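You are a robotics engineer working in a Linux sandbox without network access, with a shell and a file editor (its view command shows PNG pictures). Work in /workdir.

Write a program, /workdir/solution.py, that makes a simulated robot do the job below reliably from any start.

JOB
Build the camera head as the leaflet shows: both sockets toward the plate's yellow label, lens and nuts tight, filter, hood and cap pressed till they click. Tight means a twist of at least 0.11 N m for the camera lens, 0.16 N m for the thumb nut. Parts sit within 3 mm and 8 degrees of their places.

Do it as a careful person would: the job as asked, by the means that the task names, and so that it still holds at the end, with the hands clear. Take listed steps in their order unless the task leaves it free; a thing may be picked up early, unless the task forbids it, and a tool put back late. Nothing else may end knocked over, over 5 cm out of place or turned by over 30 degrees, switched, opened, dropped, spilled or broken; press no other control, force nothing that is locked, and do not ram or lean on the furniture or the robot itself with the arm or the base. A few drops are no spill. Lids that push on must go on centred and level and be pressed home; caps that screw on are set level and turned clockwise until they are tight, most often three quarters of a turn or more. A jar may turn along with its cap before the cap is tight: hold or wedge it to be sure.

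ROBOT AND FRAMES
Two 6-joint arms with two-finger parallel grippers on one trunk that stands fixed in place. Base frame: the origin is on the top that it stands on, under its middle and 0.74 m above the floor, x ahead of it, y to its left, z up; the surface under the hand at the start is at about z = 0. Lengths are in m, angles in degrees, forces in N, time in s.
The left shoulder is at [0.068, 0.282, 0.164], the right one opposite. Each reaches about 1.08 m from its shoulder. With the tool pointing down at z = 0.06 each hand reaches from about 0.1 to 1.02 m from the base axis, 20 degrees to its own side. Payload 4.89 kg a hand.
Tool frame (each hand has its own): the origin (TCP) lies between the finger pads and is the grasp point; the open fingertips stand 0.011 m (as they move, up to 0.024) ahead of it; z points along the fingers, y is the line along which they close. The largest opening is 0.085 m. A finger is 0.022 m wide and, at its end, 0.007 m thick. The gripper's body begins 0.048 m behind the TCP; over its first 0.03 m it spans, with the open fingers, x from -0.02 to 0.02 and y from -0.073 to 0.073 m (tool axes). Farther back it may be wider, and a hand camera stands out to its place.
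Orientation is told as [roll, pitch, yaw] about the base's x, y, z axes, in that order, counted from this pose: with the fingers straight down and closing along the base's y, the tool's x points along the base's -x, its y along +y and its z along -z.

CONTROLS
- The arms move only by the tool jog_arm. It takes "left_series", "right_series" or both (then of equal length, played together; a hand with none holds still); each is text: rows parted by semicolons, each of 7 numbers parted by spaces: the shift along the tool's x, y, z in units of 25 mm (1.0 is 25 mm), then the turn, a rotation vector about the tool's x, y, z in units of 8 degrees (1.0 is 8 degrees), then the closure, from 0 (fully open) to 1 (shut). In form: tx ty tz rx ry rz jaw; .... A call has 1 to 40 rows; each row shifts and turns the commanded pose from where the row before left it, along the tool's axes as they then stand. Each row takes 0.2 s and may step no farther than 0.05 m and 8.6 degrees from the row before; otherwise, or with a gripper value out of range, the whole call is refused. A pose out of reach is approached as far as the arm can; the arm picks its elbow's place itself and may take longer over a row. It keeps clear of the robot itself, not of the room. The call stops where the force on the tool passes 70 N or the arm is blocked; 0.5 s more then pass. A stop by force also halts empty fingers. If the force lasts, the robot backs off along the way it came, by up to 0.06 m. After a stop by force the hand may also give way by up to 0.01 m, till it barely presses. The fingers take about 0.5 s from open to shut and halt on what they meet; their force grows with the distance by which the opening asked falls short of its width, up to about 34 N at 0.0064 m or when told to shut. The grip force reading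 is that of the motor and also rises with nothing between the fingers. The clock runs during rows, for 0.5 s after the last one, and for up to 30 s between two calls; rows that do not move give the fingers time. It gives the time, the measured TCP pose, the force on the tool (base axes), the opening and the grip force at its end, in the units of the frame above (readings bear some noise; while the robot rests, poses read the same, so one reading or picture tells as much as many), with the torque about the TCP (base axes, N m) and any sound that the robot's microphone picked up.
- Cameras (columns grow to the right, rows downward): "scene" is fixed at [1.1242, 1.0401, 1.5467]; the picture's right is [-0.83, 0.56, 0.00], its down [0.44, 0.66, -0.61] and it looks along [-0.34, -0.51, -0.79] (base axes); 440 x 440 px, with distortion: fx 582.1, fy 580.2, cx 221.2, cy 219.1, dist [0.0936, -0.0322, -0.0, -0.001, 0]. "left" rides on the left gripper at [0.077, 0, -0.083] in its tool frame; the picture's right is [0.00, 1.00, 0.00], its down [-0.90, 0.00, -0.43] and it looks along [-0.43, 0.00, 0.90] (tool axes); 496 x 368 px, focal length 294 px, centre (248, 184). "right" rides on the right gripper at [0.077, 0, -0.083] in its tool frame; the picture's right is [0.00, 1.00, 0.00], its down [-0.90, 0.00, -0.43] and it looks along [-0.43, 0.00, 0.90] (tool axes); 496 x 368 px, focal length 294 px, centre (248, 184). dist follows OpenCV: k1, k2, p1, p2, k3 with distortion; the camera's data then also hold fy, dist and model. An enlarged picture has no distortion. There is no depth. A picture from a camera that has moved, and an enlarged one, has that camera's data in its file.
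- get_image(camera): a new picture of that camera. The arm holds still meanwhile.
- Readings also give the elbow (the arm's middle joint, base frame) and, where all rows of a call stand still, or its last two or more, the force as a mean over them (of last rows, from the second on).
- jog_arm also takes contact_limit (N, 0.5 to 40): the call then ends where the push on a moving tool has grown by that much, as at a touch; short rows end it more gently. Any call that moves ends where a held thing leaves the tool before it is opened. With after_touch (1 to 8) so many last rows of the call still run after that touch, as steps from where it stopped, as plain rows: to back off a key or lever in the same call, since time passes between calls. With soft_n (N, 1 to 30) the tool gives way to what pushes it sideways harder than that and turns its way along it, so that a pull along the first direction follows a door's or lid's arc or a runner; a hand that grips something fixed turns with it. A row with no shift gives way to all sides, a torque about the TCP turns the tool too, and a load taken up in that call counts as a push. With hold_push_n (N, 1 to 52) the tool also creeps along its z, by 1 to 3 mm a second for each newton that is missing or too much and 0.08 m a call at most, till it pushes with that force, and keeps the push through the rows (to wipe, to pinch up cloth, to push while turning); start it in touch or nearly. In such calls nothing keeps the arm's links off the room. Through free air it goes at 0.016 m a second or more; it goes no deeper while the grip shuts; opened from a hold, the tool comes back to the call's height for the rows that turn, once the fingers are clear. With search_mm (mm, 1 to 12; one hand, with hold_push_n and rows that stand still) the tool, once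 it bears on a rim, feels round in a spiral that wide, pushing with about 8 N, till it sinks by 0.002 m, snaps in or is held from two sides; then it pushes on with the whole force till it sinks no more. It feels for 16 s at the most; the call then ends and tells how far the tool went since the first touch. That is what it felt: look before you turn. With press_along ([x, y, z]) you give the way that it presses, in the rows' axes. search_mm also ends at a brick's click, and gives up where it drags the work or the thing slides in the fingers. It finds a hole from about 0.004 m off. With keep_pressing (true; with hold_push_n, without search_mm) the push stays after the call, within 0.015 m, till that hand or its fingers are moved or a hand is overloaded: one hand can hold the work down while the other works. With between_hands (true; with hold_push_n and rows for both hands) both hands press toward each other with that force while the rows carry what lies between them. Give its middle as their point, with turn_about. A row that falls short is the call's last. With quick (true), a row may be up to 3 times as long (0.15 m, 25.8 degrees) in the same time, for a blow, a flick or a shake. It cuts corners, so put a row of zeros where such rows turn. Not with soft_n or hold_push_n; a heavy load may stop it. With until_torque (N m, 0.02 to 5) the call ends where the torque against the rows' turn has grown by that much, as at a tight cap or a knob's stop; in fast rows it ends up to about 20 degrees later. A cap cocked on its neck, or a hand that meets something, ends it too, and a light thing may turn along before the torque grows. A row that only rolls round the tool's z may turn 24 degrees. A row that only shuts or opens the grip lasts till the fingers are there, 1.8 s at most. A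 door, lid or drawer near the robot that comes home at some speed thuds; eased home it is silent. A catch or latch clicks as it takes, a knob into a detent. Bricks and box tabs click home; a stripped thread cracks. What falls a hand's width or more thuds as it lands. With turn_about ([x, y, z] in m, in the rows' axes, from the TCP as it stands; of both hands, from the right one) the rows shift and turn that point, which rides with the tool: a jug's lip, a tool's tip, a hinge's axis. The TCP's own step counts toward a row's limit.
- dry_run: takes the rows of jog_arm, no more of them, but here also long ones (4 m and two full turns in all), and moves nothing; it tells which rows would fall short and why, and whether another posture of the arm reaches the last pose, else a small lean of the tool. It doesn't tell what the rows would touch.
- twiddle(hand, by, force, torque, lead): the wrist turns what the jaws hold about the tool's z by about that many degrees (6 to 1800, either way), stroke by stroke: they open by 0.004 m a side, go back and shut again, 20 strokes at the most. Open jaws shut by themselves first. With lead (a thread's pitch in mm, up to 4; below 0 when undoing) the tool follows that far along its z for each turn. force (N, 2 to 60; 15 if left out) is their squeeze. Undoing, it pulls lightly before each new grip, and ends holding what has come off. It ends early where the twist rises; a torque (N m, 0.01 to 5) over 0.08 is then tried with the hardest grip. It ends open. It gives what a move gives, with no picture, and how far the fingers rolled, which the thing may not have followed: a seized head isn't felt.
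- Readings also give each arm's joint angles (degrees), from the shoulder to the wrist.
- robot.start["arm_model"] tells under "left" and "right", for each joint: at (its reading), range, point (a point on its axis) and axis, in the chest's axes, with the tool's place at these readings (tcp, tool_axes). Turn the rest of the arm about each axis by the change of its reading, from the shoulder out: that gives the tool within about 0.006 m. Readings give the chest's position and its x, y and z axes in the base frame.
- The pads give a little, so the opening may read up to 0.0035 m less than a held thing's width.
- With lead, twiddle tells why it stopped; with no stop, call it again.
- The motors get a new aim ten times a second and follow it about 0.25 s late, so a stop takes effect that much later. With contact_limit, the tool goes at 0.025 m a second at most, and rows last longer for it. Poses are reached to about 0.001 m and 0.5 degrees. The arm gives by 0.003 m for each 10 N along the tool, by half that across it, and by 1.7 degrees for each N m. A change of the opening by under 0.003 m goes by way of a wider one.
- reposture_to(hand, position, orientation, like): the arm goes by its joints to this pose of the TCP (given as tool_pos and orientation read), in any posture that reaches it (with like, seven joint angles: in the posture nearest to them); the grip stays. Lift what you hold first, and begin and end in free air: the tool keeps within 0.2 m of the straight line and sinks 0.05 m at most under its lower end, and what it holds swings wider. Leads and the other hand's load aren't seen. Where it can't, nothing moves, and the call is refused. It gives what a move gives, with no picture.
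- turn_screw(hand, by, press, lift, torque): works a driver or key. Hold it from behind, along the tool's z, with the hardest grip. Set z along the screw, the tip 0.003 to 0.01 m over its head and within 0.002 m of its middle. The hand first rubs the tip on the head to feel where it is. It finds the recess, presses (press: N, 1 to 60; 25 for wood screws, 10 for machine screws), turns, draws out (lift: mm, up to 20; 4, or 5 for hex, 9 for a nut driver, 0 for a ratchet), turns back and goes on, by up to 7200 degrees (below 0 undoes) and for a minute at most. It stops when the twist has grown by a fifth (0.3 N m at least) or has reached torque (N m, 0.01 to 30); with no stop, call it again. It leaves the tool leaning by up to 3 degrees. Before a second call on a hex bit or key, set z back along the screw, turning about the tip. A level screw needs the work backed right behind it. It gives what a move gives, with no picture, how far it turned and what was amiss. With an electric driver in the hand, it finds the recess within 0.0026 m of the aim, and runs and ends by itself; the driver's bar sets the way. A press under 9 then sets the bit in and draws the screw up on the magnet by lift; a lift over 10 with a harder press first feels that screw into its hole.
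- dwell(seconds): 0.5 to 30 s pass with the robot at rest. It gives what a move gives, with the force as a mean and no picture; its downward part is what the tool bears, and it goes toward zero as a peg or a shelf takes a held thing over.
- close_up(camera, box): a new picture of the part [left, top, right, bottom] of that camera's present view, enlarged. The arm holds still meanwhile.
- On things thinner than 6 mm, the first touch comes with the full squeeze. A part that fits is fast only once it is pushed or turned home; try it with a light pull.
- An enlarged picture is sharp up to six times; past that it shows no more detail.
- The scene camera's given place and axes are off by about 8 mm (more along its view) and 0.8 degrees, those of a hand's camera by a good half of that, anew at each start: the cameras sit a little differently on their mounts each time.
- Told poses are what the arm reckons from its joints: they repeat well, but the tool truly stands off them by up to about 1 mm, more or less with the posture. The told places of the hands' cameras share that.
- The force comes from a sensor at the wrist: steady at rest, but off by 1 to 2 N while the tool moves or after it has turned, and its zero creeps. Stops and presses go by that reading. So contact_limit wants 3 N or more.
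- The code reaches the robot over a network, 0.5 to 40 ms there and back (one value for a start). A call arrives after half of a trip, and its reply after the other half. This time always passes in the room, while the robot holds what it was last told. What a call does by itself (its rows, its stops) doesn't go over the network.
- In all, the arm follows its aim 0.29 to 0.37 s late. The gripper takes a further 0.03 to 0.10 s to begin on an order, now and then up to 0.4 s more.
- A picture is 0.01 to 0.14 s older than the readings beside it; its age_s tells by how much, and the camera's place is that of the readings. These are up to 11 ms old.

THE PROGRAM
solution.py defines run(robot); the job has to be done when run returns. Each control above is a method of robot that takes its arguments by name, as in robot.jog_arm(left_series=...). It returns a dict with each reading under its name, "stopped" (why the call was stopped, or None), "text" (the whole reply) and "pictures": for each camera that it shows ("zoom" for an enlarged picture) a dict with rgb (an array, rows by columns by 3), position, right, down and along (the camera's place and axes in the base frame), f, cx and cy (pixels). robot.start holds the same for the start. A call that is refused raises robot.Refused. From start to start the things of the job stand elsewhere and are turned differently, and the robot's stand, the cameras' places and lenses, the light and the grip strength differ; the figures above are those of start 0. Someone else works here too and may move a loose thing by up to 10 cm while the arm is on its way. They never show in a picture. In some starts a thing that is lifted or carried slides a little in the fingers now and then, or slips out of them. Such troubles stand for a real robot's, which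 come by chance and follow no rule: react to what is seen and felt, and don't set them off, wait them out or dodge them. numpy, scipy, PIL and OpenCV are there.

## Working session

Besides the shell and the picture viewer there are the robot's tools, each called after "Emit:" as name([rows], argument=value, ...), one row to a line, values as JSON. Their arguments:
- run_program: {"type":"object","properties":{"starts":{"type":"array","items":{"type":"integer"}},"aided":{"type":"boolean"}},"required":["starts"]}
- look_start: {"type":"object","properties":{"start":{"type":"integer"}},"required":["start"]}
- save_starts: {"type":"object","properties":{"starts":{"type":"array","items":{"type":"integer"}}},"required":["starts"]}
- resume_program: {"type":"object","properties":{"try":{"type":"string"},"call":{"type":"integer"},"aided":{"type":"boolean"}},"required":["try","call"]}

Start 0 reads:
t: 0.0
left_tool_pos: [0.469, 0.3077, 0.2448]
left_orientation: [0.0, -0.1, 0.0]
left_ft_force: [0.0, 0.0, 0.0]
left_torque: [0.0, 0.0, 0.0]
left_opening: 0.0852
left_finger_force: 0.0
left_joint angles: [-3.1, -10.6, 0.0, 114.7, 104.1, 90.0, -3.1]
left_elbow: [-0.0179, 0.4089, 0.5819]
right_tool_pos: [0.5498, -0.1116, 0.2653]
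right_orientation: [-0.1, 0.0, 0.0]
right_ft_force: [0.0, 0.0, 0.0]
right_torque: [0.0, 0.0, 0.0]
right_opening: 0.0852
right_finger_force: 0.1
right_joint angles: [18.8, 10.6, 0.0, 90.3, 101.0, 90.1, 18.8]
right_elbow: [0.1319, -0.388, 0.5821]
chest position: [0.0001, -0.0, 0.1639]
chest axes: [[1.0, 0.0, 0.0], [0.0, 1.0, 0.0], [0.0, 0.0, 1.0]]
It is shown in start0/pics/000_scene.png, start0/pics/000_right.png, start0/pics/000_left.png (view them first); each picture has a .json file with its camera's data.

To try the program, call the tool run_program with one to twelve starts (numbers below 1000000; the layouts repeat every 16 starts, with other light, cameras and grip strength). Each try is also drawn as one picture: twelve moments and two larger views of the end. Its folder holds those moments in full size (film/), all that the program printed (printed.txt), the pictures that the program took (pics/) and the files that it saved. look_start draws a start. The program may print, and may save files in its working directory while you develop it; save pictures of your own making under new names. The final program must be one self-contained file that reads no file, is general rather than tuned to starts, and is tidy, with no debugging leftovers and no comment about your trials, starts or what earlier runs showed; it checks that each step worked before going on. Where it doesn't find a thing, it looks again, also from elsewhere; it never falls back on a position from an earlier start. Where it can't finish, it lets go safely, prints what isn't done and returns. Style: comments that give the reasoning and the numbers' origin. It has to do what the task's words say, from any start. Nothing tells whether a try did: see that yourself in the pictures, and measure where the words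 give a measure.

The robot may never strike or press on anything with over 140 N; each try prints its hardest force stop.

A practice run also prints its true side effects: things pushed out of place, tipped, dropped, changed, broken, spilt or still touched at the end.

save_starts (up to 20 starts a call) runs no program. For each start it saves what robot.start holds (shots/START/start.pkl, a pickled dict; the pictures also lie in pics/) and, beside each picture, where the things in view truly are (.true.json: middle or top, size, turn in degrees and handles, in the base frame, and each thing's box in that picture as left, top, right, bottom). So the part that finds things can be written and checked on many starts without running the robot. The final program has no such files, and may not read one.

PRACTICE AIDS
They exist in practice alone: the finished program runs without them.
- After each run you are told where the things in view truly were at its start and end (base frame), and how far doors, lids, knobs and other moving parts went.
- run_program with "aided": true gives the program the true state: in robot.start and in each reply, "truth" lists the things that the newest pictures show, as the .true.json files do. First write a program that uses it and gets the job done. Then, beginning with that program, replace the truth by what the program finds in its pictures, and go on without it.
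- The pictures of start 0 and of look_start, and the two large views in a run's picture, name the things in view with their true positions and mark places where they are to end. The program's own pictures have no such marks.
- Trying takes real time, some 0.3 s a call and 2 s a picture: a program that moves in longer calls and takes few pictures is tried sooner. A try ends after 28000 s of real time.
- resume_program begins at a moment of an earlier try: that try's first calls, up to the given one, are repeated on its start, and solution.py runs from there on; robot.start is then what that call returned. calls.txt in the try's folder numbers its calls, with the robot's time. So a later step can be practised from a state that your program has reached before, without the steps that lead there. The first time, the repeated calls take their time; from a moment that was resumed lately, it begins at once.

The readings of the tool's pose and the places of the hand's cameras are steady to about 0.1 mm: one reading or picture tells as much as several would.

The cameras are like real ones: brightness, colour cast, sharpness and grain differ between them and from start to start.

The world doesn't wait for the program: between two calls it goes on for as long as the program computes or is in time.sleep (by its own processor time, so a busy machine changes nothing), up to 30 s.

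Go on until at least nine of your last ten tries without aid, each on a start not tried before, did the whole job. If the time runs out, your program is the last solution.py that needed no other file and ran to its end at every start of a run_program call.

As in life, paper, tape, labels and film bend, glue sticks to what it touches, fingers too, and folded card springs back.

```bash
cd /workdir; ls -laR . | head -50; cat start0/pics/*.json; nproc; free -g; python3 -c "import cv2, scipy, numpy; print(cv2.__version__, scipy.__version__, numpy.__version__)"
```

```text
.:
total 16
drwxr-xr-x  4 agent agent 4096 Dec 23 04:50 .
drwxr-xr-x 22 root  root  4096 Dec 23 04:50 ..
drwxr-xr-x  2 agent agent 4096 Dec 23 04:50 pics
drwxr-xr-x  3 agent agent 4096 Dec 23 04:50 start0

./pics:
total 8
drwxr-xr-x 2 agent agent 4096 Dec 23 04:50 .
drwxr-xr-x 4 agent agent 4096 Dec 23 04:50 ..

./start0:
total 12
drwxr-xr-x 3 agent agent 4096 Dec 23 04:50 .
drwxr-xr-x 4 agent agent 4096 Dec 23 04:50 ..
drwxr-xr-x 2 agent agent 4096 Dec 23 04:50 pics

./start0/pics:
total 784
drwxr-xr-x 2 agent agent   4096 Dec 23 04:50 .
drwxr-xr-x 3 agent agent   4096 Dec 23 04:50 ..
-rw-r--r-- 1 agent agent    194 Jan  1  1970 000_left.json
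-rw-r--r-- 1 agent agent 259726 Jan  1  1970 000_left.png
-rw-r--r-- 1 agent agent    198 Jan  1  1970 000_right.json
-rw-r--r-- 1 agent agent 222670 Jan  1  1970 000_right.png
-rw-r--r-- 1 agent agent    273 Jan  1  1970 000_scene.json
-rw-r--r-- 1 agent agent 292179 Jan  1  1970 000_scene.png
{"position": [0.3929, 0.308, 0.3281], "right": [-0.0002, 1.0, -0.0006], "down": [0.902, 0.0005, 0.4317], "along": [0.4317, -0.0005, -0.902], "f": 293.6, "cx": 248.0, "cy": 184.0, "age_s": 0.037}{"position": [0.4738, -0.1115, 0.3478], "right": [-0.0008, 1.0, -0.0013], "down": [0.9024, 0.0013, 0.4308], "along": [0.4308, -0.0009, -0.9024], "f": 293.6, "cx": 248.0, "cy": 184.0, "age_s": 0.046}{"position": [1.1242, 1.0401, 1.5467], "right": [-0.8286, 0.5598, 0.0], "down": [0.4434, 0.6563, -0.6105], "along": [-0.3418, -0.5059, -0.792], "f": 582.1, "cx": 221.2, "cy": 219.1, "fy": 580.2, "dist": [0.0936, -0.0322, -0.0, -0.001, 0], "model": "radial", "age_s": 0.046}2
               total        used        free      shared  buff/cache   available
Mem:               3           0           3           0           0           3
Swap:              0           0           0
4.12.0 1.16.1 2.3.5
```

View /workdir/start0/pics/000_scene.png

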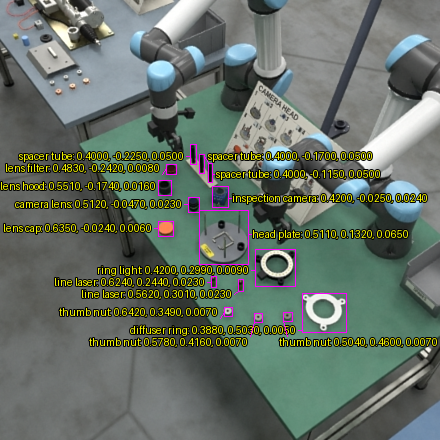

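View /workdir/start0/pics/000_right.png

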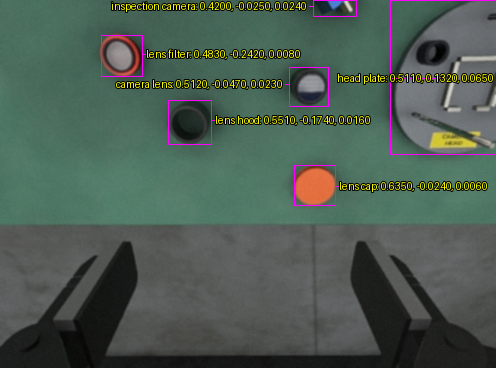

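View /workdir/start0/pics/000_left.png

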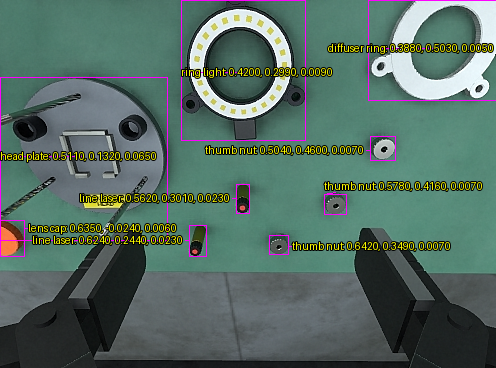

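Emit:
save_starts(starts=[0,1,2,3,4,5,6,7,8,9,10,11,12,13,14,15])

```text
shots/0: start.pkl, pics/000_scene.true.json, pics/000_right.true.json, pics/000_left.true.json
shots/1: start.pkl, pics/000_scene.true.json, pics/000_right.true.json, pics/000_left.true.json
shots/2: start.pkl, pics/000_scene.true.json, pics/000_right.true.json, pics/000_left.true.json
shots/3: start.pkl, pics/000_scene.true.json, pics/000_right.true.json, pics/000_left.true.json
shots/4: start.pkl, pics/000_scene.true.json, pics/000_right.true.json, pics/000_left.true.json
shots/5: start.pkl, pics/000_scene.true.json, pics/000_right.true.json, pics/000_left.true.json
shots/6: start.pkl, pics/000_scene.true.json, pics/000_right.true.json, pics/000_left.true.json
shots/7: start.pkl, pics/000_scene.true.json, pics/000_right.true.json, pics/000_left.true.json
shots/8: start.pkl, pics/000_scene.true.json, pics/000_right.true.json, pics/000_left.true.json
shots/9: start.pkl, pics/000_scene.true.json, pics/000_right.true.json, pics/000_left.true.json
shots/10: start.pkl, pics/000_scene.true.json, pics/000_right.true.json, pics/000_left.true.json
shots/11: start.pkl, pics/000_scene.true.json, pics/000_right.true.json, pics/000_left.true.json
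shots/12: start.pkl, pics/000_scene.true.json, pics/000_right.true.json, pics/000_left.true.json
shots/13: start.pkl, pics/000_scene.true.json, pics/000_right.true.json, pics/000_left.true.json
shots/14: start.pkl, pics/000_scene.true.json, pics/000_right.true.json, pics/000_left.true.json
shots/15: start.pkl, pics/000_scene.true.json, pics/000_right.true.json, pics/000_left.true.json
```

Emit:
look_start(start=1)

```text
t: 0.0
left_tool_pos: [0.5017, 0.2511, 0.3483]
left_orientation: [0.0, 0.0, 0.0]
left_ft_force: [0.0, 0.0, 0.0]
left_torque: [0.0, 0.0, 0.0]
left_opening: 0.085
left_finger_force: 0.1
left_joint angles: [4.5, -5.2, 0.0, 94.7, 89.5, 90.0, 4.5]
left_elbow: [0.0211, 0.4161, 0.5869]
right_tool_pos: [0.5337, -0.1725, 0.2746]
right_orientation: [0.0, 0.0, 0.3]
right_ft_force: [0.0, 0.0, 0.0]
right_torque: [0.0, 0.0, 0.0]
right_opening: 0.085
right_finger_force: 0.0
right_joint angles: [13.1, 4.3, 0.0, 96.1, 100.5, 90.0, 12.8]
right_elbow: [0.0899, -0.4059, 0.5878]
chest position: [0.0, -0.0, 0.164]
chest axes: [[1.0, 0.0, 0.0], [0.0, 1.0, 0.0], [0.0, 0.0, 1.0]]
pictures: runs/002_start1/pics/000_scene.png, runs/002_start1/pics/000_right.png, runs/002_start1/pics/000_left.png
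```

```bash
cd /workdir; ls -R shots/0 runs; cat shots/0/pics/000_scene.true.json; echo; python3 -c "
import pickle
s=pickle.load(open('shots/0/start.pkl','rb'))
for k,v in s.items():
    if k=='pictures':
        for c,p in v.items(): print(c,{a:(b if a!='rgb' else b.shape) for a,b in p.items()})
    else: print(k,':',v)
"
```

```text
runs:
002_start1

runs/002_start1:
pics

runs/002_start1/pics:
000_left.json
000_left.png
000_right.json
000_right.png
000_scene.json
000_scene.png

shots/0:
pics
start.pkl

shots/0/pics:
000_left.json
000_left.png
000_left.true.json
000_right.json
000_right.png
000_right.true.json
000_scene.json
000_scene.png
000_scene.true.json
{"time_s": 0.0, "things": [{"name": "head plate", "centre": [0.511, 0.132, 0.065], "size": [0.16, 0.16, 0.131], "yaw": 91.0, "tilt": 0, "foot_top_z": [0.0, 0.131], "box": [199, 210, 248, 264]}, {"name": "inspection camera", "centre": [0.42, -0.025, 0.024], "size": [0.044, 0.058, 0.048], "yaw": 128.0, "tilt": 0, "foot_top_z": [0.0, 0.048], "box": [212, 186, 228, 207]}, {"name": "line laser", "centre": [0.624, 0.244, 0.023], "size": [0.015, 0.015, 0.046], "yaw": 63.0, "tilt": 0, "foot_top_z": [0.0, 0.046], "box": [211, 276, 216, 287]}, {"name": "line laser", "centre": [0.562, 0.301, 0.023], "size": [0.015, 0.015, 0.046], "yaw": 67.0, "tilt": 0, "foot_top_z": [0.0, 0.046], "box": [238, 279, 243, 291]}, {"name": "spacer tube", "centre": [0.4, -0.225, 0.05], "size": [0.016, 0.016, 0.083], "yaw": 90.0, "tilt": 0, "foot_top_z": [0.008, 0.091], "box": [190, 144, 196, 164]}, {"name": "spacer tube", "centre": [0.4, -0.17, 0.05], "size": [0.016, 0.016, 0.083], "yaw": 90.0, "tilt": 0, "foot_top_z": [0.008, 0.091], "box": [199, 154, 204, 173]}, {"name": "spacer tube", "centre": [0.4, -0.115, 0.05], "size": [0.016, 0.016, 0.083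], "yaw": 90.0, "tilt": 0, "foot_top_z": [0.008, 0.091], "box": [208, 163, 212, 182]}, {"name": "ring light", "centre": [0.42, 0.299, 0.009], "size": [0.128, 0.146, 0.018], "yaw": 94.0, "tilt": 0, "foot_top_z": [0.0, 0.018], "box": [255, 249, 295, 286]}, {"name": "diffuser ring", "centre": [0.388, 0.503, 0.005], "size": [0.128, 0.126, 0.009], "yaw": 79.0, "tilt": 0, "foot_top_z": [0.0, 0.009], "box": [302, 293, 346, 332]}, {"name": "camera lens", "centre": [0.512, -0.047, 0.023], "size": [0.036, 0.036, 0.045], "yaw": 58.0, "tilt": 0, "foot_top_z": [0.0, 0.045], "box": [188, 197, 199, 212]}, {"name": "lens filter", "centre": [0.483, -0.242, 0.008], "size": [0.039, 0.039, 0.016], "yaw": 69.0, "tilt": 0, "foot_top_z": [0.0, 0.016], "box": [166, 164, 176, 174]}, {"name": "lens hood", "centre": [0.551, -0.174, 0.016], "size": [0.043, 0.043, 0.032], "yaw": 107.0, "tilt": 0, "foot_top_z": [0.0, 0.032], "box": [158, 180, 171, 195]}, {"name": "lens cap", "centre": [0.635, -0.024, 0.006], "size": [0.051, 0.051, 0.012], "yaw": 68.0, "tilt": 0, "foot_top_z": [0.0, 0.012], "box": [158, 221, 173, 236]}, {"name": "thumb nut", "centre": [0.642, 0.349, 0.007], "size": [0.025, 0.025, 0.014], "yaw": 65.0, "tilt": 0, "foot_top_z": [0.0, 0.014], "box": [224, 307, 232, 316]}, {"name": "thumb nut", "centre": [0.504, 0.46, 0.007], "size": [0.025, 0.025, 0.014], "yaw": 110.0, "tilt": 0, "foot_top_z": [0.0, 0.014], "box": [283, 312, 292, 321]}, {"name": "thumb nut", "centre": [0.578, 0.416, 0.007], "size": [0.025, 0.025, 0.014], "yaw": 79.0, "tilt": 0, "foot_top_z": [0.0, 0.014], "box": [254, 313, 262, 322]}]}
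stopped : None
text : t: 0.0
left_tool_pos: [0.469, 0.3077, 0.2448]
left_orientation: [0.0, -0.1, 0.0]
left_ft_force: [0.0, 0.0, 0.0]
left_torque: [0.0, 0.0, 0.0]
left_opening: 0.0852
left_finger_force: 0.0
left_joint angles: [-3.1, -10.6, 0.0, 114.7, 104.1, 90.0, -3.1]
left_elbow: [-0.0179, 0.4089, 0.5819]
right_tool_pos: [0.5498, -0.1116, 0.2653]
right_orientation: [-0.1, 0.0, 0.0]
right_ft_force: [0.0, 0.0, 0.0]
right_torque: [0.0, 0.0, 0.0]
right_opening: 0.0852
right_finger_force: 0.1
right_joint angles: [18.8, 10.6, 0.0, 90.3, 101.0, 90.1, 18.8]
right_elbow: [0.1319, -0.388, 0.5821]
chest position: [0.0001, -0.0, 0.1639]
chest axes: [[1.0, 0.0, 0.0], [0.0, 1.0, 0.0], [0.0, 0.0, 1.0]]
t : 0.0
left_tool_pos : [0.469, 0.3077, 0.2448]
left_orientation : [0.0, -0.1, 0.0]
left_ft_force : [0.0, 0.0, 0.0]
left_torque : [0.0, 0.0, 0.0]
left_opening : 0.0852
left_finger_force : 0.0
left_joint angles : [-3.1, -10.6, 0.0, 114.7, 104.1, 90.0, -3.1]
left_elbow : [-0.0179, 0.4089, 0.5819]
right_tool_pos : [0.5498, -0.1116, 0.2653]
right_orientation : [-0.1, 0.0, 0.0]
right_ft_force : [0.0, 0.0, 0.0]
right_torque : [0.0, 0.0, 0.0]
right_opening : 0.0852
right_finger_force : 0.1
right_joint angles : [18.8, 10.6, 0.0, 90.3, 101.0, 90.1, 18.8]
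right_elbow : [0.1319, -0.388, 0.5821]
chest position : [0.0001, -0.0, 0.1639]
chest axes : [[1.0, 0.0, 0.0], [0.0, 1.0, 0.0], [0.0, 0.0, 1.0]]
scene {'position': array([1.1242, 1.0401, 1.5467]), 'right': array([-0.8286,  0.5598,  0.    ]), 'down': array([ 0.4434,  0.6563, -0.6105]), 'along': array([-0.3418, -0.5059, -0.792 ]), 'f': 582.1, 'cx': 221.2, 'cy': 219.1, 'fy': 580.2, 'dist': array([ 0.0936, -0.0322, -0.    , -0.001 ,  0.    ]), 'model': 'radial', 'age_s': 0.046, 'rgb': (440, 440, 3)}
right {'position': array([ 0.4738, -0.1115,  0.3478]), 'right': array([-8.0e-04,  1.0e+00, -1.3e-03]), 'down': array([0.9024, 0.0013, 0.4308]), 'along': array([ 4.308e-01, -9.000e-04, -9.024e-01]), 'f': 293.6, 'cx': 248.0, 'cy': 184.0, 'age_s': 0.046, 'rgb': (368, 496, 3)}
left {'position': array([0.3929, 0.308 , 0.3281]), 'right': array([-2.e-04,  1.e+00, -6.e-04]), 'down': array([9.020e-01, 5.000e-04, 4.317e-01]), 'along': array([ 4.317e-01, -5.000e-04, -9.020e-01]), 'f': 293.6, 'cx': 248.0, 'cy': 184.0, 'age_s': 0.037, 'rgb': (368, 496, 3)}
arm_model : {'left': {'at': [-3.09, -10.6, 0.0, 114.65, 104.14, 89.96, -3.11], 'range': [[-170.0, 170.0], [-95.0, 112.0], [0.0, 0.0], [2.0, 164.0], [-66.0, 273.0], [-170.0, 170.0], [-175.0, 175.0]], 'point': [[0.06, 0.42, 0.0], [0.0674, 0.2822, 0.0], [0.0674, 0.2822, 0.0], [-0.0177, 0.4088, 0.4178], [0.362, 0.4293, 0.3226], [0.3689, 0.3025, 0.3226], [0.4689, 0.3078, 0.2228]], 'axis': [[0.0, 0.0, -1.0], [-0.0539, 0.9985, 0.0], [0.0, 0.0, 0.0], [-0.0539, 0.9985, 0.0], [0.0539, -0.9985, 0.0], [0.9985, 0.0539, 0.0015], [-0.0016, 0.0006, 1.0]], 'slides': [False, False, False, False, False, False, False], 'tcp': [0.4691, 0.3077, 0.0807], 'tool_axes': [[-1.0, 0.0004, -0.0016], [0.0004, 1.0, -0.0006], [0.0016, -0.0006, -1.0]]}, 'right': {'at': [18.84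, 10.65, 0.0, 90.31, 100.97, 90.07, 18.83], 'range': [[-170.0, 170.0], [-95.0, 112.0], [0.0, 0.0], [2.0, 164.0], [-66.0, 273.0], [-170.0, 170.0], [-175.0, 175.0]], 'point': [[0.06, -0.42, 0.0], [0.0154, -0.2894, 0.0], [0.0154, -0.2894, 0.0], [0.132, -0.388, 0.4177], [0.4963, -0.2637, 0.3432], [0.4553, -0.1435, 0.3432], [0.55, -0.1113, 0.2432]], 'axis': [[0.0, 0.0, 1.0], [-0.323, 0.9464, 0.0], [0.0, 0.0, 0.0], [-0.323, 0.9464, 0.0], [0.323, -0.9464, 0.0], [-0.9464, -0.323, -0.0002], [0.0006, -0.001, -1.0]], 'slides': [False, False, False, False, False, False, False], 'tcp': [0.55, -0.1115, 0.1012], 'tool_axes': [[-1.0, -0.0002, -0.0006], [-0.0002, 1.0, -0.001], [0.0006, -0.001, -1.0]]}}
```

View /workdir/runs/002_start1/pics/000_scene.png

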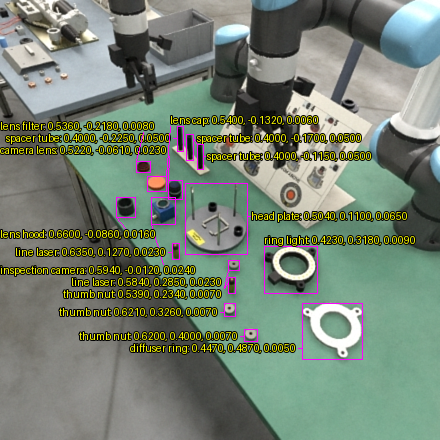

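```bash
cd /workdir; mkdir -p dev; cat > dev/layouts.py <<'E'
import json,pickle,collections
import numpy as np
allp=collections.defaultdict(list)
for s in range(16):
    th={}
    for c in ['scene','left','right']:
        for t in json.load(open(f'shots/{s}/pics/000_{c}.true.json'))['things']:
            th[(t['name'],tuple(t['centre']))]=t
    st=pickle.load(open(f'shots/{s}/start.pkl','rb'))
    print('== start',s,len(th),st['left_tool_pos'],st['right_tool_pos'],st['chest position'], st['pictures']['scene']['position'],st['pictures']['scene']['f'],st['pictures']['left']['f'],st['pictures']['right']['f'])
    print('   '+' | '.join(f"{t['name'].split()[-1]} {t['centre'][0]:.3f},{t['centre'][1]:.3f} y{t['yaw']:.0f}" for k,t in sorted(th.items())))
    for k,t in th.items(): allp[t['name']].append(t['centre']+[t['yaw']]+t['size'])
for k,v in allp.items():
    v=np.array(v);print(k,len(v),v.min(0),v.max(0))
E
python3 dev/layouts.py
cat > solution.py <<'E'
import numpy as np
from PIL import Image
def run(robot):
    r=robot.close_up(camera="scene",box=[215,75,335,195])
    r=robot.close_up(camera="scene",box=[240,80,313,153])
    r=robot.close_up(camera="scene",box=[220,110,293,183])
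    r=robot.close_up(camera="scene",box=[190,200,263,273])
    r=robot.close_up(camera="scene",box=[150,140,240,230])
    r=robot.close_up(camera="left",box=[0,70,180,230])
    print({k:v for k,v in r['pictures']['zoom'].items() if k!='rgb'}, r['pictures']['zoom']['rgb'].shape)
    r=robot.close_up(camera="left",box=[170,0,320,150])
    print(r['text'])
    print(dir(robot))
E
```

```text
== start 0 16 [0.469, 0.3077, 0.2448] [0.5498, -0.1116, 0.2653] [0.0001, -0.0, 0.1639] [1.1242 1.0401 1.5467] 582.1 293.6 293.6
   lens 0.512,-0.047 y58 | ring 0.388,0.503 y79 | plate 0.511,0.132 y91 | camera 0.420,-0.025 y128 | cap 0.635,-0.024 y68 | filter 0.483,-0.242 y69 | hood 0.551,-0.174 y107 | laser 0.562,0.301 y67 | laser 0.624,0.244 y63 | light 0.420,0.299 y94 | tube 0.400,-0.225 y90 | tube 0.400,-0.170 y90 | tube 0.400,-0.115 y90 | nut 0.504,0.460 y110 | nut 0.578,0.416 y79 | nut 0.642,0.349 y65
== start 1 16 [0.5017, 0.2511, 0.3483] [0.5337, -0.1725, 0.2746] [0.0, -0.0, 0.164] [0.9339 0.7019 0.8232] 420.9 293.6 293.6
   lens 0.522,-0.061 y65 | ring 0.447,0.487 y86 | plate 0.504,0.110 y92 | camera 0.594,-0.012 y90 | cap 0.540,-0.132 y91 | filter 0.536,-0.218 y81 | hood 0.660,-0.086 y87 | laser 0.584,0.285 y95 | laser 0.635,0.127 y55 | light 0.423,0.318 y92 | tube 0.400,-0.225 y90 | tube 0.400,-0.170 y90 | tube 0.400,-0.115 y90 | nut 0.539,0.234 y69 | nut 0.620,0.400 y91 | nut 0.621,0.326 y60
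== start 2 16 [0.5569, 0.3226, 0.2548] [0.5558, -0.0733, 0.3082] [0.0, 0.0001, 0.1642] [ 1.0531 -0.8102  0.995 ] 582.1 293.6 293.6
   lens 0.503,-0.070 y121 | ring 0.364,0.490 y114 | plate 0.450,0.118 y81 | camera 0.624,-0.006 y105 | cap 0.577,-0.084 y89 | filter 0.479,-0.276 y102 | hood 0.577,-0.185 y77 | laser 0.592,0.223 y103 | laser 0.605,0.182 y95 | light 0.438,0.318 y92 | tube 0.400,-0.225 y90 | tube 0.400,-0.170 y90 | tube 0.400,-0.115 y90 | nut 0.534,0.521 y80 | nut 0.548,0.391 y110 | nut 0.657,0.366 y100
== start 3 16 [0.6042, 0.4407, 0.2866] [0.5463, -0.1276, 0.2746] [0.0, -0.0001, 0.1641] [1.4089 0.7873 0.9348] 536.2 293.6 293.6
   lens 0.508,-0.140 y74 | ring 0.473,0.509 y87 | plate 0.490,0.109 y114 | camera 0.465,-0.054 y98 | cap 0.557,-0.058 y68 | filter 0.527,-0.268 y106 | hood 0.597,-0.205 y117 | laser 0.634,0.258 y88 | laser 0.652,0.218 y54 | light 0.471,0.307 y80 | tube 0.400,-0.225 y90 | tube 0.400,-0.170 y90 | tube 0.400,-0.115 y90 | nut 0.594,0.373 y76 | nut 0.603,0.514 y68 | nut 0.656,0.362 y104
== start 4 16 [0.4638, 0.3152, 0.3274] [0.5527, -0.0968, 0.3109] [-0.0001, -0.0001, 0.1641] [1.0193 0.7549 0.8095] 406.4 293.6 293.6
   lens 0.462,-0.148 y88 | ring 0.452,0.500 y126 | plate 0.463,0.116 y105 | camera 0.484,-0.035 y97 | cap 0.585,-0.075 y94 | filter 0.522,-0.229 y106 | hood 0.631,-0.187 y92 | laser 0.615,0.218 y84 | laser 0.630,0.279 y121 | light 0.445,0.316 y91 | tube 0.400,-0.225 y90 | tube 0.400,-0.170 y90 | tube 0.400,-0.115 y90 | nut 0.552,0.356 y96 | nut 0.621,0.353 y91 | nut 0.644,0.409 y105
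== start 5 16 [0.6157, 0.3256, 0.2956] [0.6268, -0.153, 0.2406] [-0.0001, -0.0001, 0.1639] [1.0082 0.6099 0.9432] 371.0 293.6 293.6
   lens 0.490,-0.161 y83 | ring 0.356,0.488 y56 | plate 0.490,0.080 y103 | camera 0.498,-0.097 y101 | cap 0.633,-0.034 y80 | filter 0.495,-0.233 y57 | hood 0.630,-0.187 y93 | laser 0.618,0.172 y84 | laser 0.619,0.209 y123 | light 0.422,0.266 y95 | tube 0.400,-0.225 y90 | tube 0.400,-0.170 y90 | tube 0.400,-0.115 y90 | nut 0.523,0.463 y100 | nut 0.598,0.316 y59 | nut 0.648,0.396 y77
== start 6 16 [0.3896, 0.2713, 0.3471] [0.5474, -0.1232, 0.2647] [-0.0001, -0.0002, 0.1638] [1.1326 0.9434 0.989 ] 575.5 293.6 293.6
   lens 0.525,-0.184 y76 | ring 0.482,0.504 y92 | plate 0.530,0.095 y72 | camera 0.463,-0.064 y130 | cap 0.593,-0.087 y98 | filter 0.563,-0.277 y54 | hood 0.643,-0.219 y72 | laser 0.496,0.375 y123 | laser 0.582,0.233 y87 | light 0.417,0.279 y92 | tube 0.400,-0.225 y90 | tube 0.400,-0.170 y90 | tube 0.400,-0.115 y90 | nut 0.547,0.335 y106 | nut 0.600,0.425 y117 | nut 0.645,0.332 y83
== start 7 16 [0.5129, 0.3871, 0.263] [0.6118, -0.1566, 0.3008] [-0.0001, -0.0002, 0.1639] [1.5841 1.2087 1.0461] 582.1 293.6 293.6
   lens 0.469,-0.170 y83 | ring 0.451,0.464 y65 | plate 0.517,0.081 y87 | camera 0.509,-0.057 y96 | cap 0.598,-0.066 y88 | filter 0.488,-0.281 y69 | hood 0.562,-0.189 y86 | laser 0.598,0.258 y78 | laser 0.631,0.210 y119 | light 0.489,0.252 y88 | tube 0.400,-0.225 y90 | tube 0.400,-0.170 y90 | tube 0.400,-0.115 y90 | nut 0.608,0.507 y100 | nut 0.649,0.308 y78 | nut 0.653,0.422 y110
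== start 8 16 [0.505, 0.2458, 0.2996] [0.5422, -0.1439, 0.3307] [0.0, 0.0001, 0.1641] [0.9446 0.5281 0.9652] 368.4 293.6 293.6
   lens 0.515,-0.097 y122 | ring 0.382,0.470 y82 | plate 0.482,0.078 y87 | camera 0.636,0.050 y120 | cap 0.617,-0.098 y63 | filter 0.536,-0.278 y76 | hood 0.582,-0.190 y113 | laser 0.606,0.195 y59 | laser 0.670,0.184 y84 | light 0.482,0.286 y79 | tube 0.400,-0.225 y90 | tube 0.400,-0.170 y90 | tube 0.400,-0.115 y90 | nut 0.510,0.423 y77 | nut 0.625,0.407 y115 | nut 0.650,0.338 y104
== start 9 16 [0.573, 0.2608, 0.2632] [0.5496, -0.1125, 0.2735] [0.0001, 0.0001, 0.164] [1.0135 0.8489 1.1996] 582.1 293.6 293.6
   lens 0.455,-0.189 y82 | ring 0.470,0.498 y101 | plate 0.463,0.076 y100 | camera 0.473,-0.081 y122 | cap 0.577,-0.124 y101 | filter 0.538,-0.270 y93 | hood 0.646,-0.225 y117 | laser 0.582,0.209 y87 | laser 0.636,0.234 y75 | light 0.465,0.288 y107 | tube 0.400,-0.225 y90 | tube 0.400,-0.170 y90 | tube 0.400,-0.115 y90 | nut 0.612,0.430 y110 | nut 0.625,0.284 y98 | nut 0.654,0.477 y90
== start 10 16 [0.5696, 0.4113, 0.2812] [0.4675, -0.0838, 0.3492] [-0.0002, -0.0, 0.1641] [0.9681 0.8082 0.7409] 413.8 293.6 293.6
   lens 0.488,-0.135 y84 | ring 0.504,0.503 y83 | plate 0.509,0.093 y74 | camera 0.500,-0.074 y95 | cap 0.629,-0.103 y117 | filter 0.448,-0.283 y65 | hood 0.551,-0.174 y99 | laser 0.617,0.297 y100 | laser 0.662,0.196 y88 | light 0.489,0.298 y87 | tube 0.400,-0.225 y90 | tube 0.400,-0.170 y90 | tube 0.400,-0.115 y90 | nut 0.549,0.397 y67 | nut 0.626,0.505 y102 | nut 0.652,0.429 y114
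== start 11 16 [0.6282, 0.2999, 0.2408] [0.5492, -0.1153, 0.2497] [-0.0, -0.0, 0.1642] [1.1883 0.6087 0.6916] 356.9 293.6 293.6
   lens 0.508,-0.151 y86 | ring 0.483,0.480 y93 | plate 0.481,0.109 y65 | camera 0.478,-0.081 y109 | cap 0.594,-0.143 y73 | filter 0.488,-0.213 y124 | hood 0.637,-0.231 y84 | laser 0.586,0.244 y97 | laser 0.652,0.245 y93 | light 0.416,0.309 y95 | tube 0.400,-0.225 y90 | tube 0.400,-0.170 y90 | tube 0.400,-0.115 y90 | nut 0.554,0.292 y109 | nut 0.615,0.294 y109 | nut 0.648,0.416 y107
== start 12 16 [0.5065, 0.327, 0.2531] [0.5346, -0.1711, 0.3207] [0.0001, 0.0001, 0.1639] [1.3385 0.8009 0.9801] 508.1 293.6 293.6
   lens 0.491,-0.166 y78 | ring 0.455,0.473 y91 | plate 0.474,0.071 y92 | camera 0.505,-0.072 y131 | cap 0.655,-0.083 y93 | filter 0.506,-0.258 y73 | hood 0.582,-0.183 y81 | laser 0.626,0.149 y83 | laser 0.648,0.270 y72 | light 0.487,0.272 y110 | tube 0.400,-0.225 y90 | tube 0.400,-0.170 y90 | tube 0.400,-0.115 y90 | nut 0.594,0.425 y80 | nut 0.610,0.369 y112 | nut 0.659,0.414 y84
== start 13 16 [0.3617, 0.3074, 0.2869] [0.5532, -0.093, 0.2878] [-0.0001, 0.0002, 0.1641] [0.7192 0.8696 0.7237] 456.9 293.6 293.6
   lens 0.456,-0.069 y122 | ring 0.383,0.449 y87 | plate 0.446,0.104 y83 | camera 0.602,0.018 y134 | cap 0.561,-0.084 y72 | filter 0.497,-0.209 y128 | hood 0.605,-0.178 y115 | laser 0.597,0.235 y111 | laser 0.658,0.142 y94 | light 0.461,0.300 y90 | tube 0.400,-0.225 y90 | tube 0.400,-0.170 y90 | tube 0.400,-0.115 y90 | nut 0.497,0.541 y80 | nut 0.576,0.286 y118 | nut 0.649,0.394 y83
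== start 14 16 [0.4822, 0.2879, 0.2439] [0.5377, -0.1612, 0.2408] [0.0001, 0.0, 0.1639] [ 1.1757 -0.41    0.6426] 477.7 293.6 293.6
   lens 0.493,-0.128 y101 | ring 0.410,0.508 y108 | plate 0.512,0.097 y81 | camera 0.484,-0.042 y99 | cap 0.604,-0.127 y71 | filter 0.477,-0.227 y91 | hood 0.632,-0.233 y115 | laser 0.516,0.238 y60 | laser 0.570,0.227 y114 | light 0.413,0.318 y91 | tube 0.400,-0.225 y90 | tube 0.400,-0.170 y90 | tube 0.400,-0.115 y90 | nut 0.539,0.400 y60 | nut 0.587,0.350 y91 | nut 0.650,0.322 y93
== start 15 16 [0.4753, 0.3577, 0.3235] [0.5419, -0.1466, 0.3304] [0.0, -0.0001, 0.1639] [1.0868 0.8837 1.1548] 512.6 293.6 293.6
   lens 0.528,-0.052 y95 | ring 0.400,0.491 y71 | plate 0.465,0.111 y96 | camera 0.416,-0.033 y95 | cap 0.635,-0.123 y74 | filter 0.526,-0.270 y97 | hood 0.533,-0.190 y93 | laser 0.611,0.289 y83 | laser 0.651,0.117 y91 | light 0.452,0.301 y83 | tube 0.400,-0.225 y90 | tube 0.400,-0.170 y90 | tube 0.400,-0.115 y90 | nut 0.530,0.447 y97 | nut 0.579,0.454 y111 | nut 0.655,0.345 y90
head plate 16 [ 0.446  0.071  0.065 65.     0.16   0.16   0.131] [5.30e-01 1.32e-01 6.50e-02 1.14e+02 1.60e-01 1.60e-01 1.31e-01]
inspection camera 16 [ 4.16e-01 -9.70e-02  2.40e-02  9.00e+01  4.40e-02  5.80e-02  4.80e-02] [6.36e-01 5.00e-02 2.40e-02 1.34e+02 4.40e-02 5.80e-02 4.80e-02]
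line laser 32 [4.96e-01 1.17e-01 2.30e-02 5.40e+01 1.50e-02 1.50e-02 4.60e-02] [6.70e-01 3.75e-01 2.30e-02 1.23e+02 1.50e-02 1.50e-02 4.60e-02]
spacer tube 48 [ 4.00e-01 -2.25e-01  5.00e-02  9.00e+01  1.60e-02  1.60e-02  8.30e-02] [ 4.00e-01 -1.15e-01  5.00e-02  9.00e+01  1.60e-02  1.60e-02  8.30e-02]
ring light 16 [4.13e-01 2.52e-01 9.00e-03 7.90e+01 1.28e-01 1.46e-01 1.80e-02] [4.89e-01 3.18e-01 9.00e-03 1.10e+02 1.28e-01 1.46e-01 1.80e-02]
diffuser ring 16 [3.56e-01 4.49e-01 5.00e-03 5.60e+01 1.28e-01 1.26e-01 9.00e-03] [5.04e-01 5.09e-01 5.00e-03 1.26e+02 1.28e-01 1.26e-01 9.00e-03]
camera lens 16 [ 4.55e-01 -1.89e-01  2.30e-02  5.80e+01  3.60e-02  3.60e-02  4.50e-02] [ 5.28e-01 -4.70e-02  2.30e-02  1.22e+02  3.60e-02  3.60e-02  4.50e-02]
lens filter 16 [ 4.48e-01 -2.83e-01  8.00e-03  5.40e+01  3.90e-02  3.90e-02  1.60e-02] [ 5.63e-01 -2.09e-01  8.00e-03  1.28e+02  3.90e-02  3.90e-02  1.60e-02]
lens hood 16 [ 5.33e-01 -2.33e-01  1.60e-02  7.20e+01  4.30e-02  4.30e-02  3.20e-02] [ 6.60e-01 -8.60e-02  1.60e-02  1.17e+02  4.30e-02  4.30e-02  3.20e-02]
lens cap 16 [ 5.40e-01 -1.43e-01  6.00e-03  6.30e+01  5.10e-02  5.10e-02  1.20e-02] [ 6.55e-01 -2.40e-02  6.00e-03  1.17e+02  5.10e-02  5.10e-02  1.20e-02]
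thumb nut 48 [4.97e-01 2.34e-01 7.00e-03 5.90e+01 2.50e-02 2.50e-02 1.40e-02] [6.59e-01 5.41e-01 7.00e-03 1.18e+02 2.50e-02 2.50e-02 1.40e-02]
```

Emit:
run_program(starts=[0], aided=true)

```text
start 0: the program ran to its end; ended at 0 s after 7 calls; force stops 0; side effects: none; picture: runs/003_start0/film.png
truly, at the start (base frame, m): head plate middle [0.511, 0.132, 0.065], turned 91.0 degrees; inspection camera middle [0.42, -0.025, 0.024], turned 128.0 degrees; line laser middle [0.624, 0.244, 0.023], turned 63.0 degrees; line laser middle [0.562, 0.301, 0.023], turned 67.0 degrees; spacer tube middle [0.4, -0.225, 0.05], turned 90.0 degrees; spacer tube middle [0.4, -0.17, 0.05], turned 90.0 degrees; spacer tube middle [0.4, -0.115, 0.05], turned 90.0 degrees; ring light middle [0.42, 0.299, 0.009], turned 94.0 degrees; diffuser ring middle [0.388, 0.503, 0.005], turned 79.0 degrees; camera lens middle [0.512, -0.047, 0.023], turned 58.0 degrees; lens filter middle [0.483, -0.242, 0.008], turned 69.0 degrees; lens hood middle [0.551, -0.174, 0.016], turned 107.0 degrees; lens cap middle [0.635, -0.024, 0.006], turned 68.0 degrees; thumb nut middle [0.642, 0.349, 0.007], turned 65.0 degrees; thumb nut middle [0.504, 0.46, 0.007], turned 110.0 degrees; thumb nut middle [0.578, 0.416, 0.007], turned 79.0 degrees
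truly, at the end (base frame, m): head plate middle [0.511, 0.132, 0.065], turned 91.0 degrees; inspection camera middle [0.42, -0.025, 0.024], turned 128.0 degrees; line laser middle [0.624, 0.244, 0.023], turned 63.0 degrees; line laser middle [0.562, 0.301, 0.023], turned 67.0 degrees; spacer tube middle [0.4, -0.225, 0.05], turned 90.0 degrees; spacer tube middle [0.4, -0.17, 0.05], turned 90.0 degrees; spacer tube middle [0.4, -0.115, 0.05], turned 90.0 degrees; ring light middle [0.42, 0.299, 0.009], turned 94.0 degrees; diffuser ring middle [0.388, 0.503, 0.005], turned 79.0 degrees; camera lens middle [0.512, -0.047, 0.023], turned 58.0 degrees; lens filter middle [0.483, -0.242, 0.008], turned 69.0 degrees; lens hood middle [0.551, -0.174, 0.016], turned 107.0 degrees; lens cap middle [0.635, -0.024, 0.006], turned 68.0 degrees; thumb nut middle [0.642, 0.349, 0.007], turned 65.0 degrees; thumb nut middle [0.504, 0.46, 0.007], turned 110.0 degrees; thumb nut middle [0.578, 0.416, 0.007], turned 79.0 degrees
{'position': array([0.3929, 0.3079, 0.328 ]), 'right': array([-5.e-04,  1.e+00, -1.e-03]), 'down': array([9.022e-01, 9.000e-04, 4.314e-01]), 'along': array([ 4.314e-01, -8.000e-04, -9.022e-01]), 'f': 675.2, 'cx': 570.4, 'cy': 262.2, 'age_s': 0.027} (368, 496, 3)
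2.45 times; it has an f, cx and cy of its own
['Refused', '__class__', '__delattr__', '__dict__', '__dir__', '__doc__', '__eq__', '__firstlineno__', '__format__', '__ge__', '__getattr__', '__getattribute__', '__getstate__', '__gt__', '__hash__', '__init__', '__init_subclass__', '__le__', '__lt__', '__module__', '__ne__', '__new__', '__reduce__', '__reduce_ex__', '__repr__', '__setattr__', '__sizeof__', '__static_attributes__', '__str__', '__subclasshook__', '__weakref__', '_answer', '_n', 'start']
```

```bash
cd /workdir; ls -R runs/003_start0; cat runs/003_start0/calls.txt; cd runs/003_start0/pics; python3 -c "
from PIL import Image
import glob
fs=sorted(glob.glob('*zoom*.png'))
print(fs,[Image.open(f).size for f in fs])
W=Image.new('RGB',(1500,1000))
for i,f in enumerate(fs[:6]):
    W.paste(Image.open(f),((i%3)*500,(i//3)*500))
W.save('/workdir/dev/m.png')
"
```

```text
runs/003_start0:
calls.txt
film
film.png
pics
printed.txt
solution.py

runs/003_start0/film:
00_0s.png
01_0s.png
02_0s.png
03_0s.png
04_0s.png
05_0s.png
06_0s.png
07_0s.png
08_0s.png
09_0s.png
10_0s.png
11_0s.png

runs/003_start0/pics:
000_left.json
000_left.png
000_right.json
000_right.png
000_scene.json
000_scene.png
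001_zoom.json
001_zoom.png
002_zoom.json
002_zoom.png
003_zoom.json
003_zoom.png
004_zoom.json
004_zoom.png
005_zoom.json
005_zoom.png
006_zoom.json
006_zoom.png
007_zoom.json
007_zoom.png
1 0.0 s close_up
2 0.0 s close_up
3 0.1 s close_up
4 0.1 s close_up
5 0.1 s close_up
6 0.1 s close_up
7 0.1 s close_up
['001_zoom.png', '002_zoom.png', '003_zoom.png', '004_zoom.png', '005_zoom.png', '006_zoom.png', '007_zoom.png'] [(440, 440), (440, 440), (440, 440), (440, 440), (440, 440), (496, 368), (496, 368)]
```

View /workdir/dev/m.png

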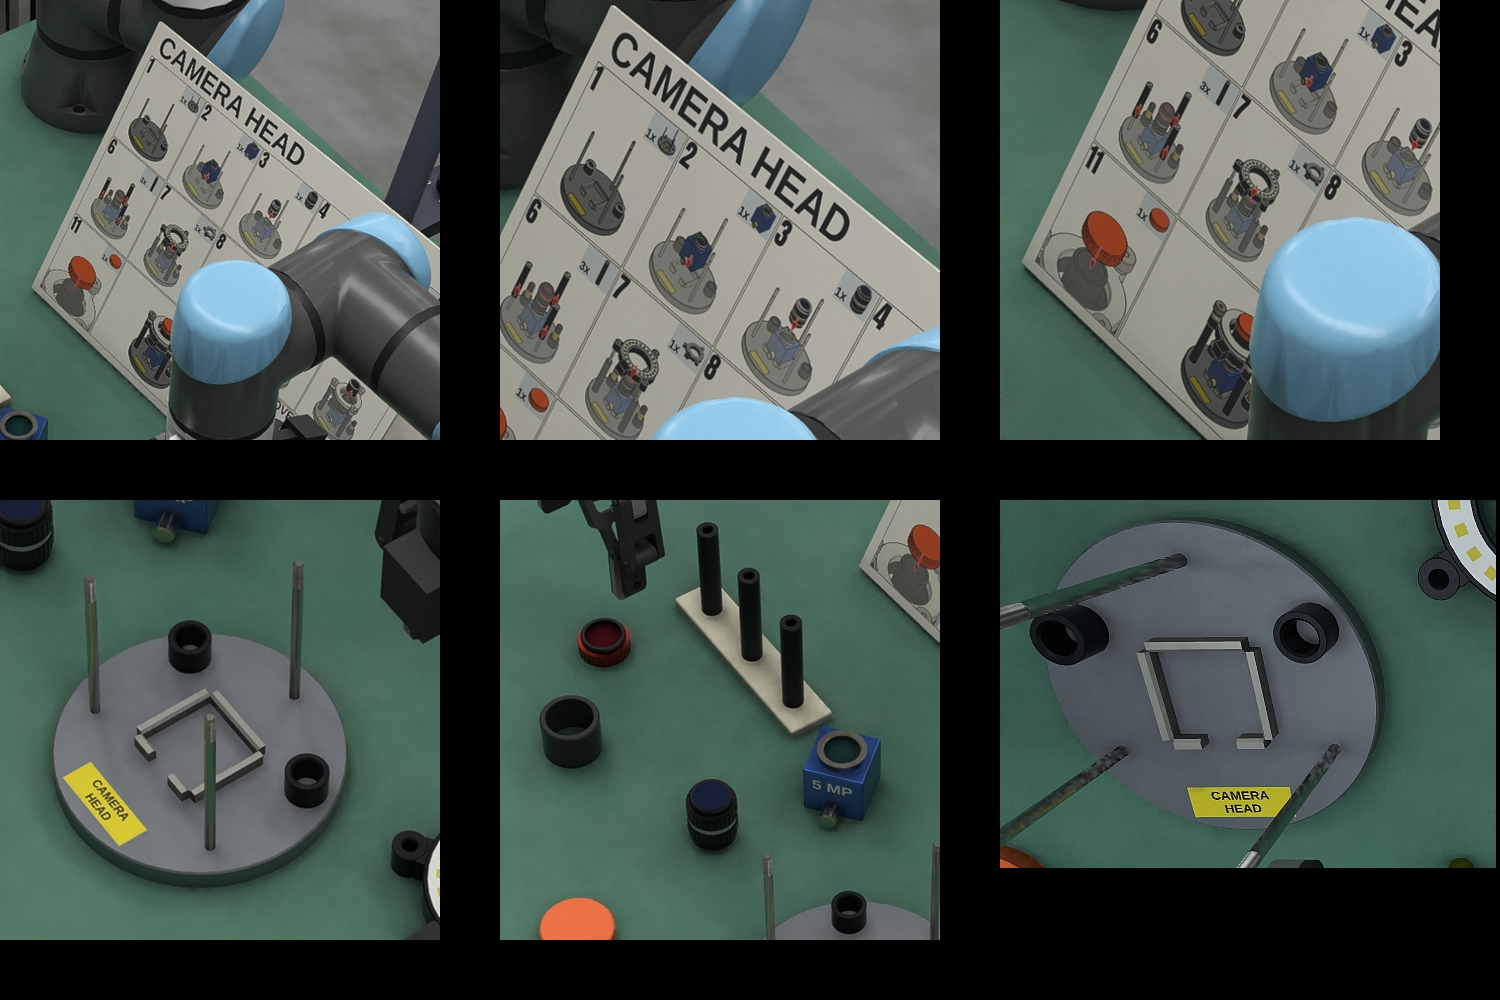

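```bash
cd /workdir; cat > dev/lib0.py <<'E'
import numpy as np, cv2
from scipy.spatial.transform import Rotation as Rot
R0=np.diag([-1.,1.,-1.])
def ori(roll=0,pitch=0,yaw=0):
    return Rot.from_euler('xyz',[roll,pitch,yaw],degrees=True).as_matrix()@R0
class Arm:
    def __init__(s,robot,side,st):
        s.robot=robot;s.side=side;s.st=st;s.jaw=0.
    @property
    def p(s): return np.array(s.st['r'][s.side+'_tool_pos'],float)
    @property
    def R(s): return ori(*s.st['r'][s.side+'_orientation'])
    def get(s,k): return np.array(s.st['r'][s.side+'_'+k])
    def rows(s,p,R,jaw,step=0.04,astep=8,p0=None,R0_=None,n=None):
        p0=s.p if p0 is None else p0; Ra=s.R if R0_ is None else R0_
        rv=Rot.from_matrix(Ra.T@R).as_rotvec()
        d=np.array(p)-p0
        if n is None: n=max(1,int(np.ceil(max(np.linalg.norm(d)/step,np.degrees(np.linalg.norm(rv))/astep))))
        out=[]
        for i in range(n):
            Ri=Ra@Rot.from_rotvec(rv*i/n).as_matrix()
            out.append(list(Ri.T@d/n/0.025)+list(np.degrees(rv/n)/8)+[jaw])
        return out
    def jog(s,rows,**kw):
        txt=';'.join(' '.join('%.5f'%v for v in r) for r in rows)
        r=s.robot.jog_arm(**{s.side+'_series':txt},**kw)
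        s.st['r']=r; s.jaw=rows[-1][6]
        return r
    def move(s,p,R=None,jaw=None,step=0.04,astep=8,**kw):
        R=s.R if R is None else R
        jaw=s.jaw if jaw is None else jaw
        return s.jog(s.rows(p,R,jaw,step,astep),**kw)
def project(pic,P):
    d=np.asarray(P,float)-pic['position']
    x=d@pic['right']/(d@pic['along']);y=d@pic['down']/(d@pic['along'])
    if 'dist' in pic:
        k1,k2,p1,p2,k3=pic['dist'];r2=x*x+y*y;g=1+k1*r2+k2*r2**2+k3*r2**3
        x,y=x*g+2*p1*x*y+p2*(r2+2*x*x),y*g+p1*(r2+2*y*y)+2*p2*x*y
    return np.stack([pic['cx']+pic['f']*x,pic['cy']+pic.get('fy',pic['f'])*y],-1)
E
cat dev/lib0.py > solution.py; cat >> solution.py <<'E'
def run(robot):
    st={'r':robot.start}
    L=Arm(robot,'left',st);Rr=Arm(robot,'right',st)
    r=L.move([0.45,0.6,0.35],ori())
    print(r['text']); print(r.keys()); print(r['pictures'].keys())
    print(r.get('truth'))
    r=Rr.move([0.35,-0.55,0.35],ori())
    print(r['text'])
    pic=robot.get_image(camera='scene')['pictures']['scene']
    c=project(pic,[0.2,0.1,0.12])
    print(c)
    robot.close_up(camera='scene',box=[int(c[0]-110),int(c[1]-110),int(c[0]+110),int(c[1]+110)])
    for dy in (-70,0,70):
        for dx in (-105,-35,35,105):
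            robot.close_up(camera='scene',box=[int(c[0]+dx-37),int(c[1]+dy-37),int(c[0]+dx+37),int(c[1]+dy+37)])
E
```

```text
(no output)
```

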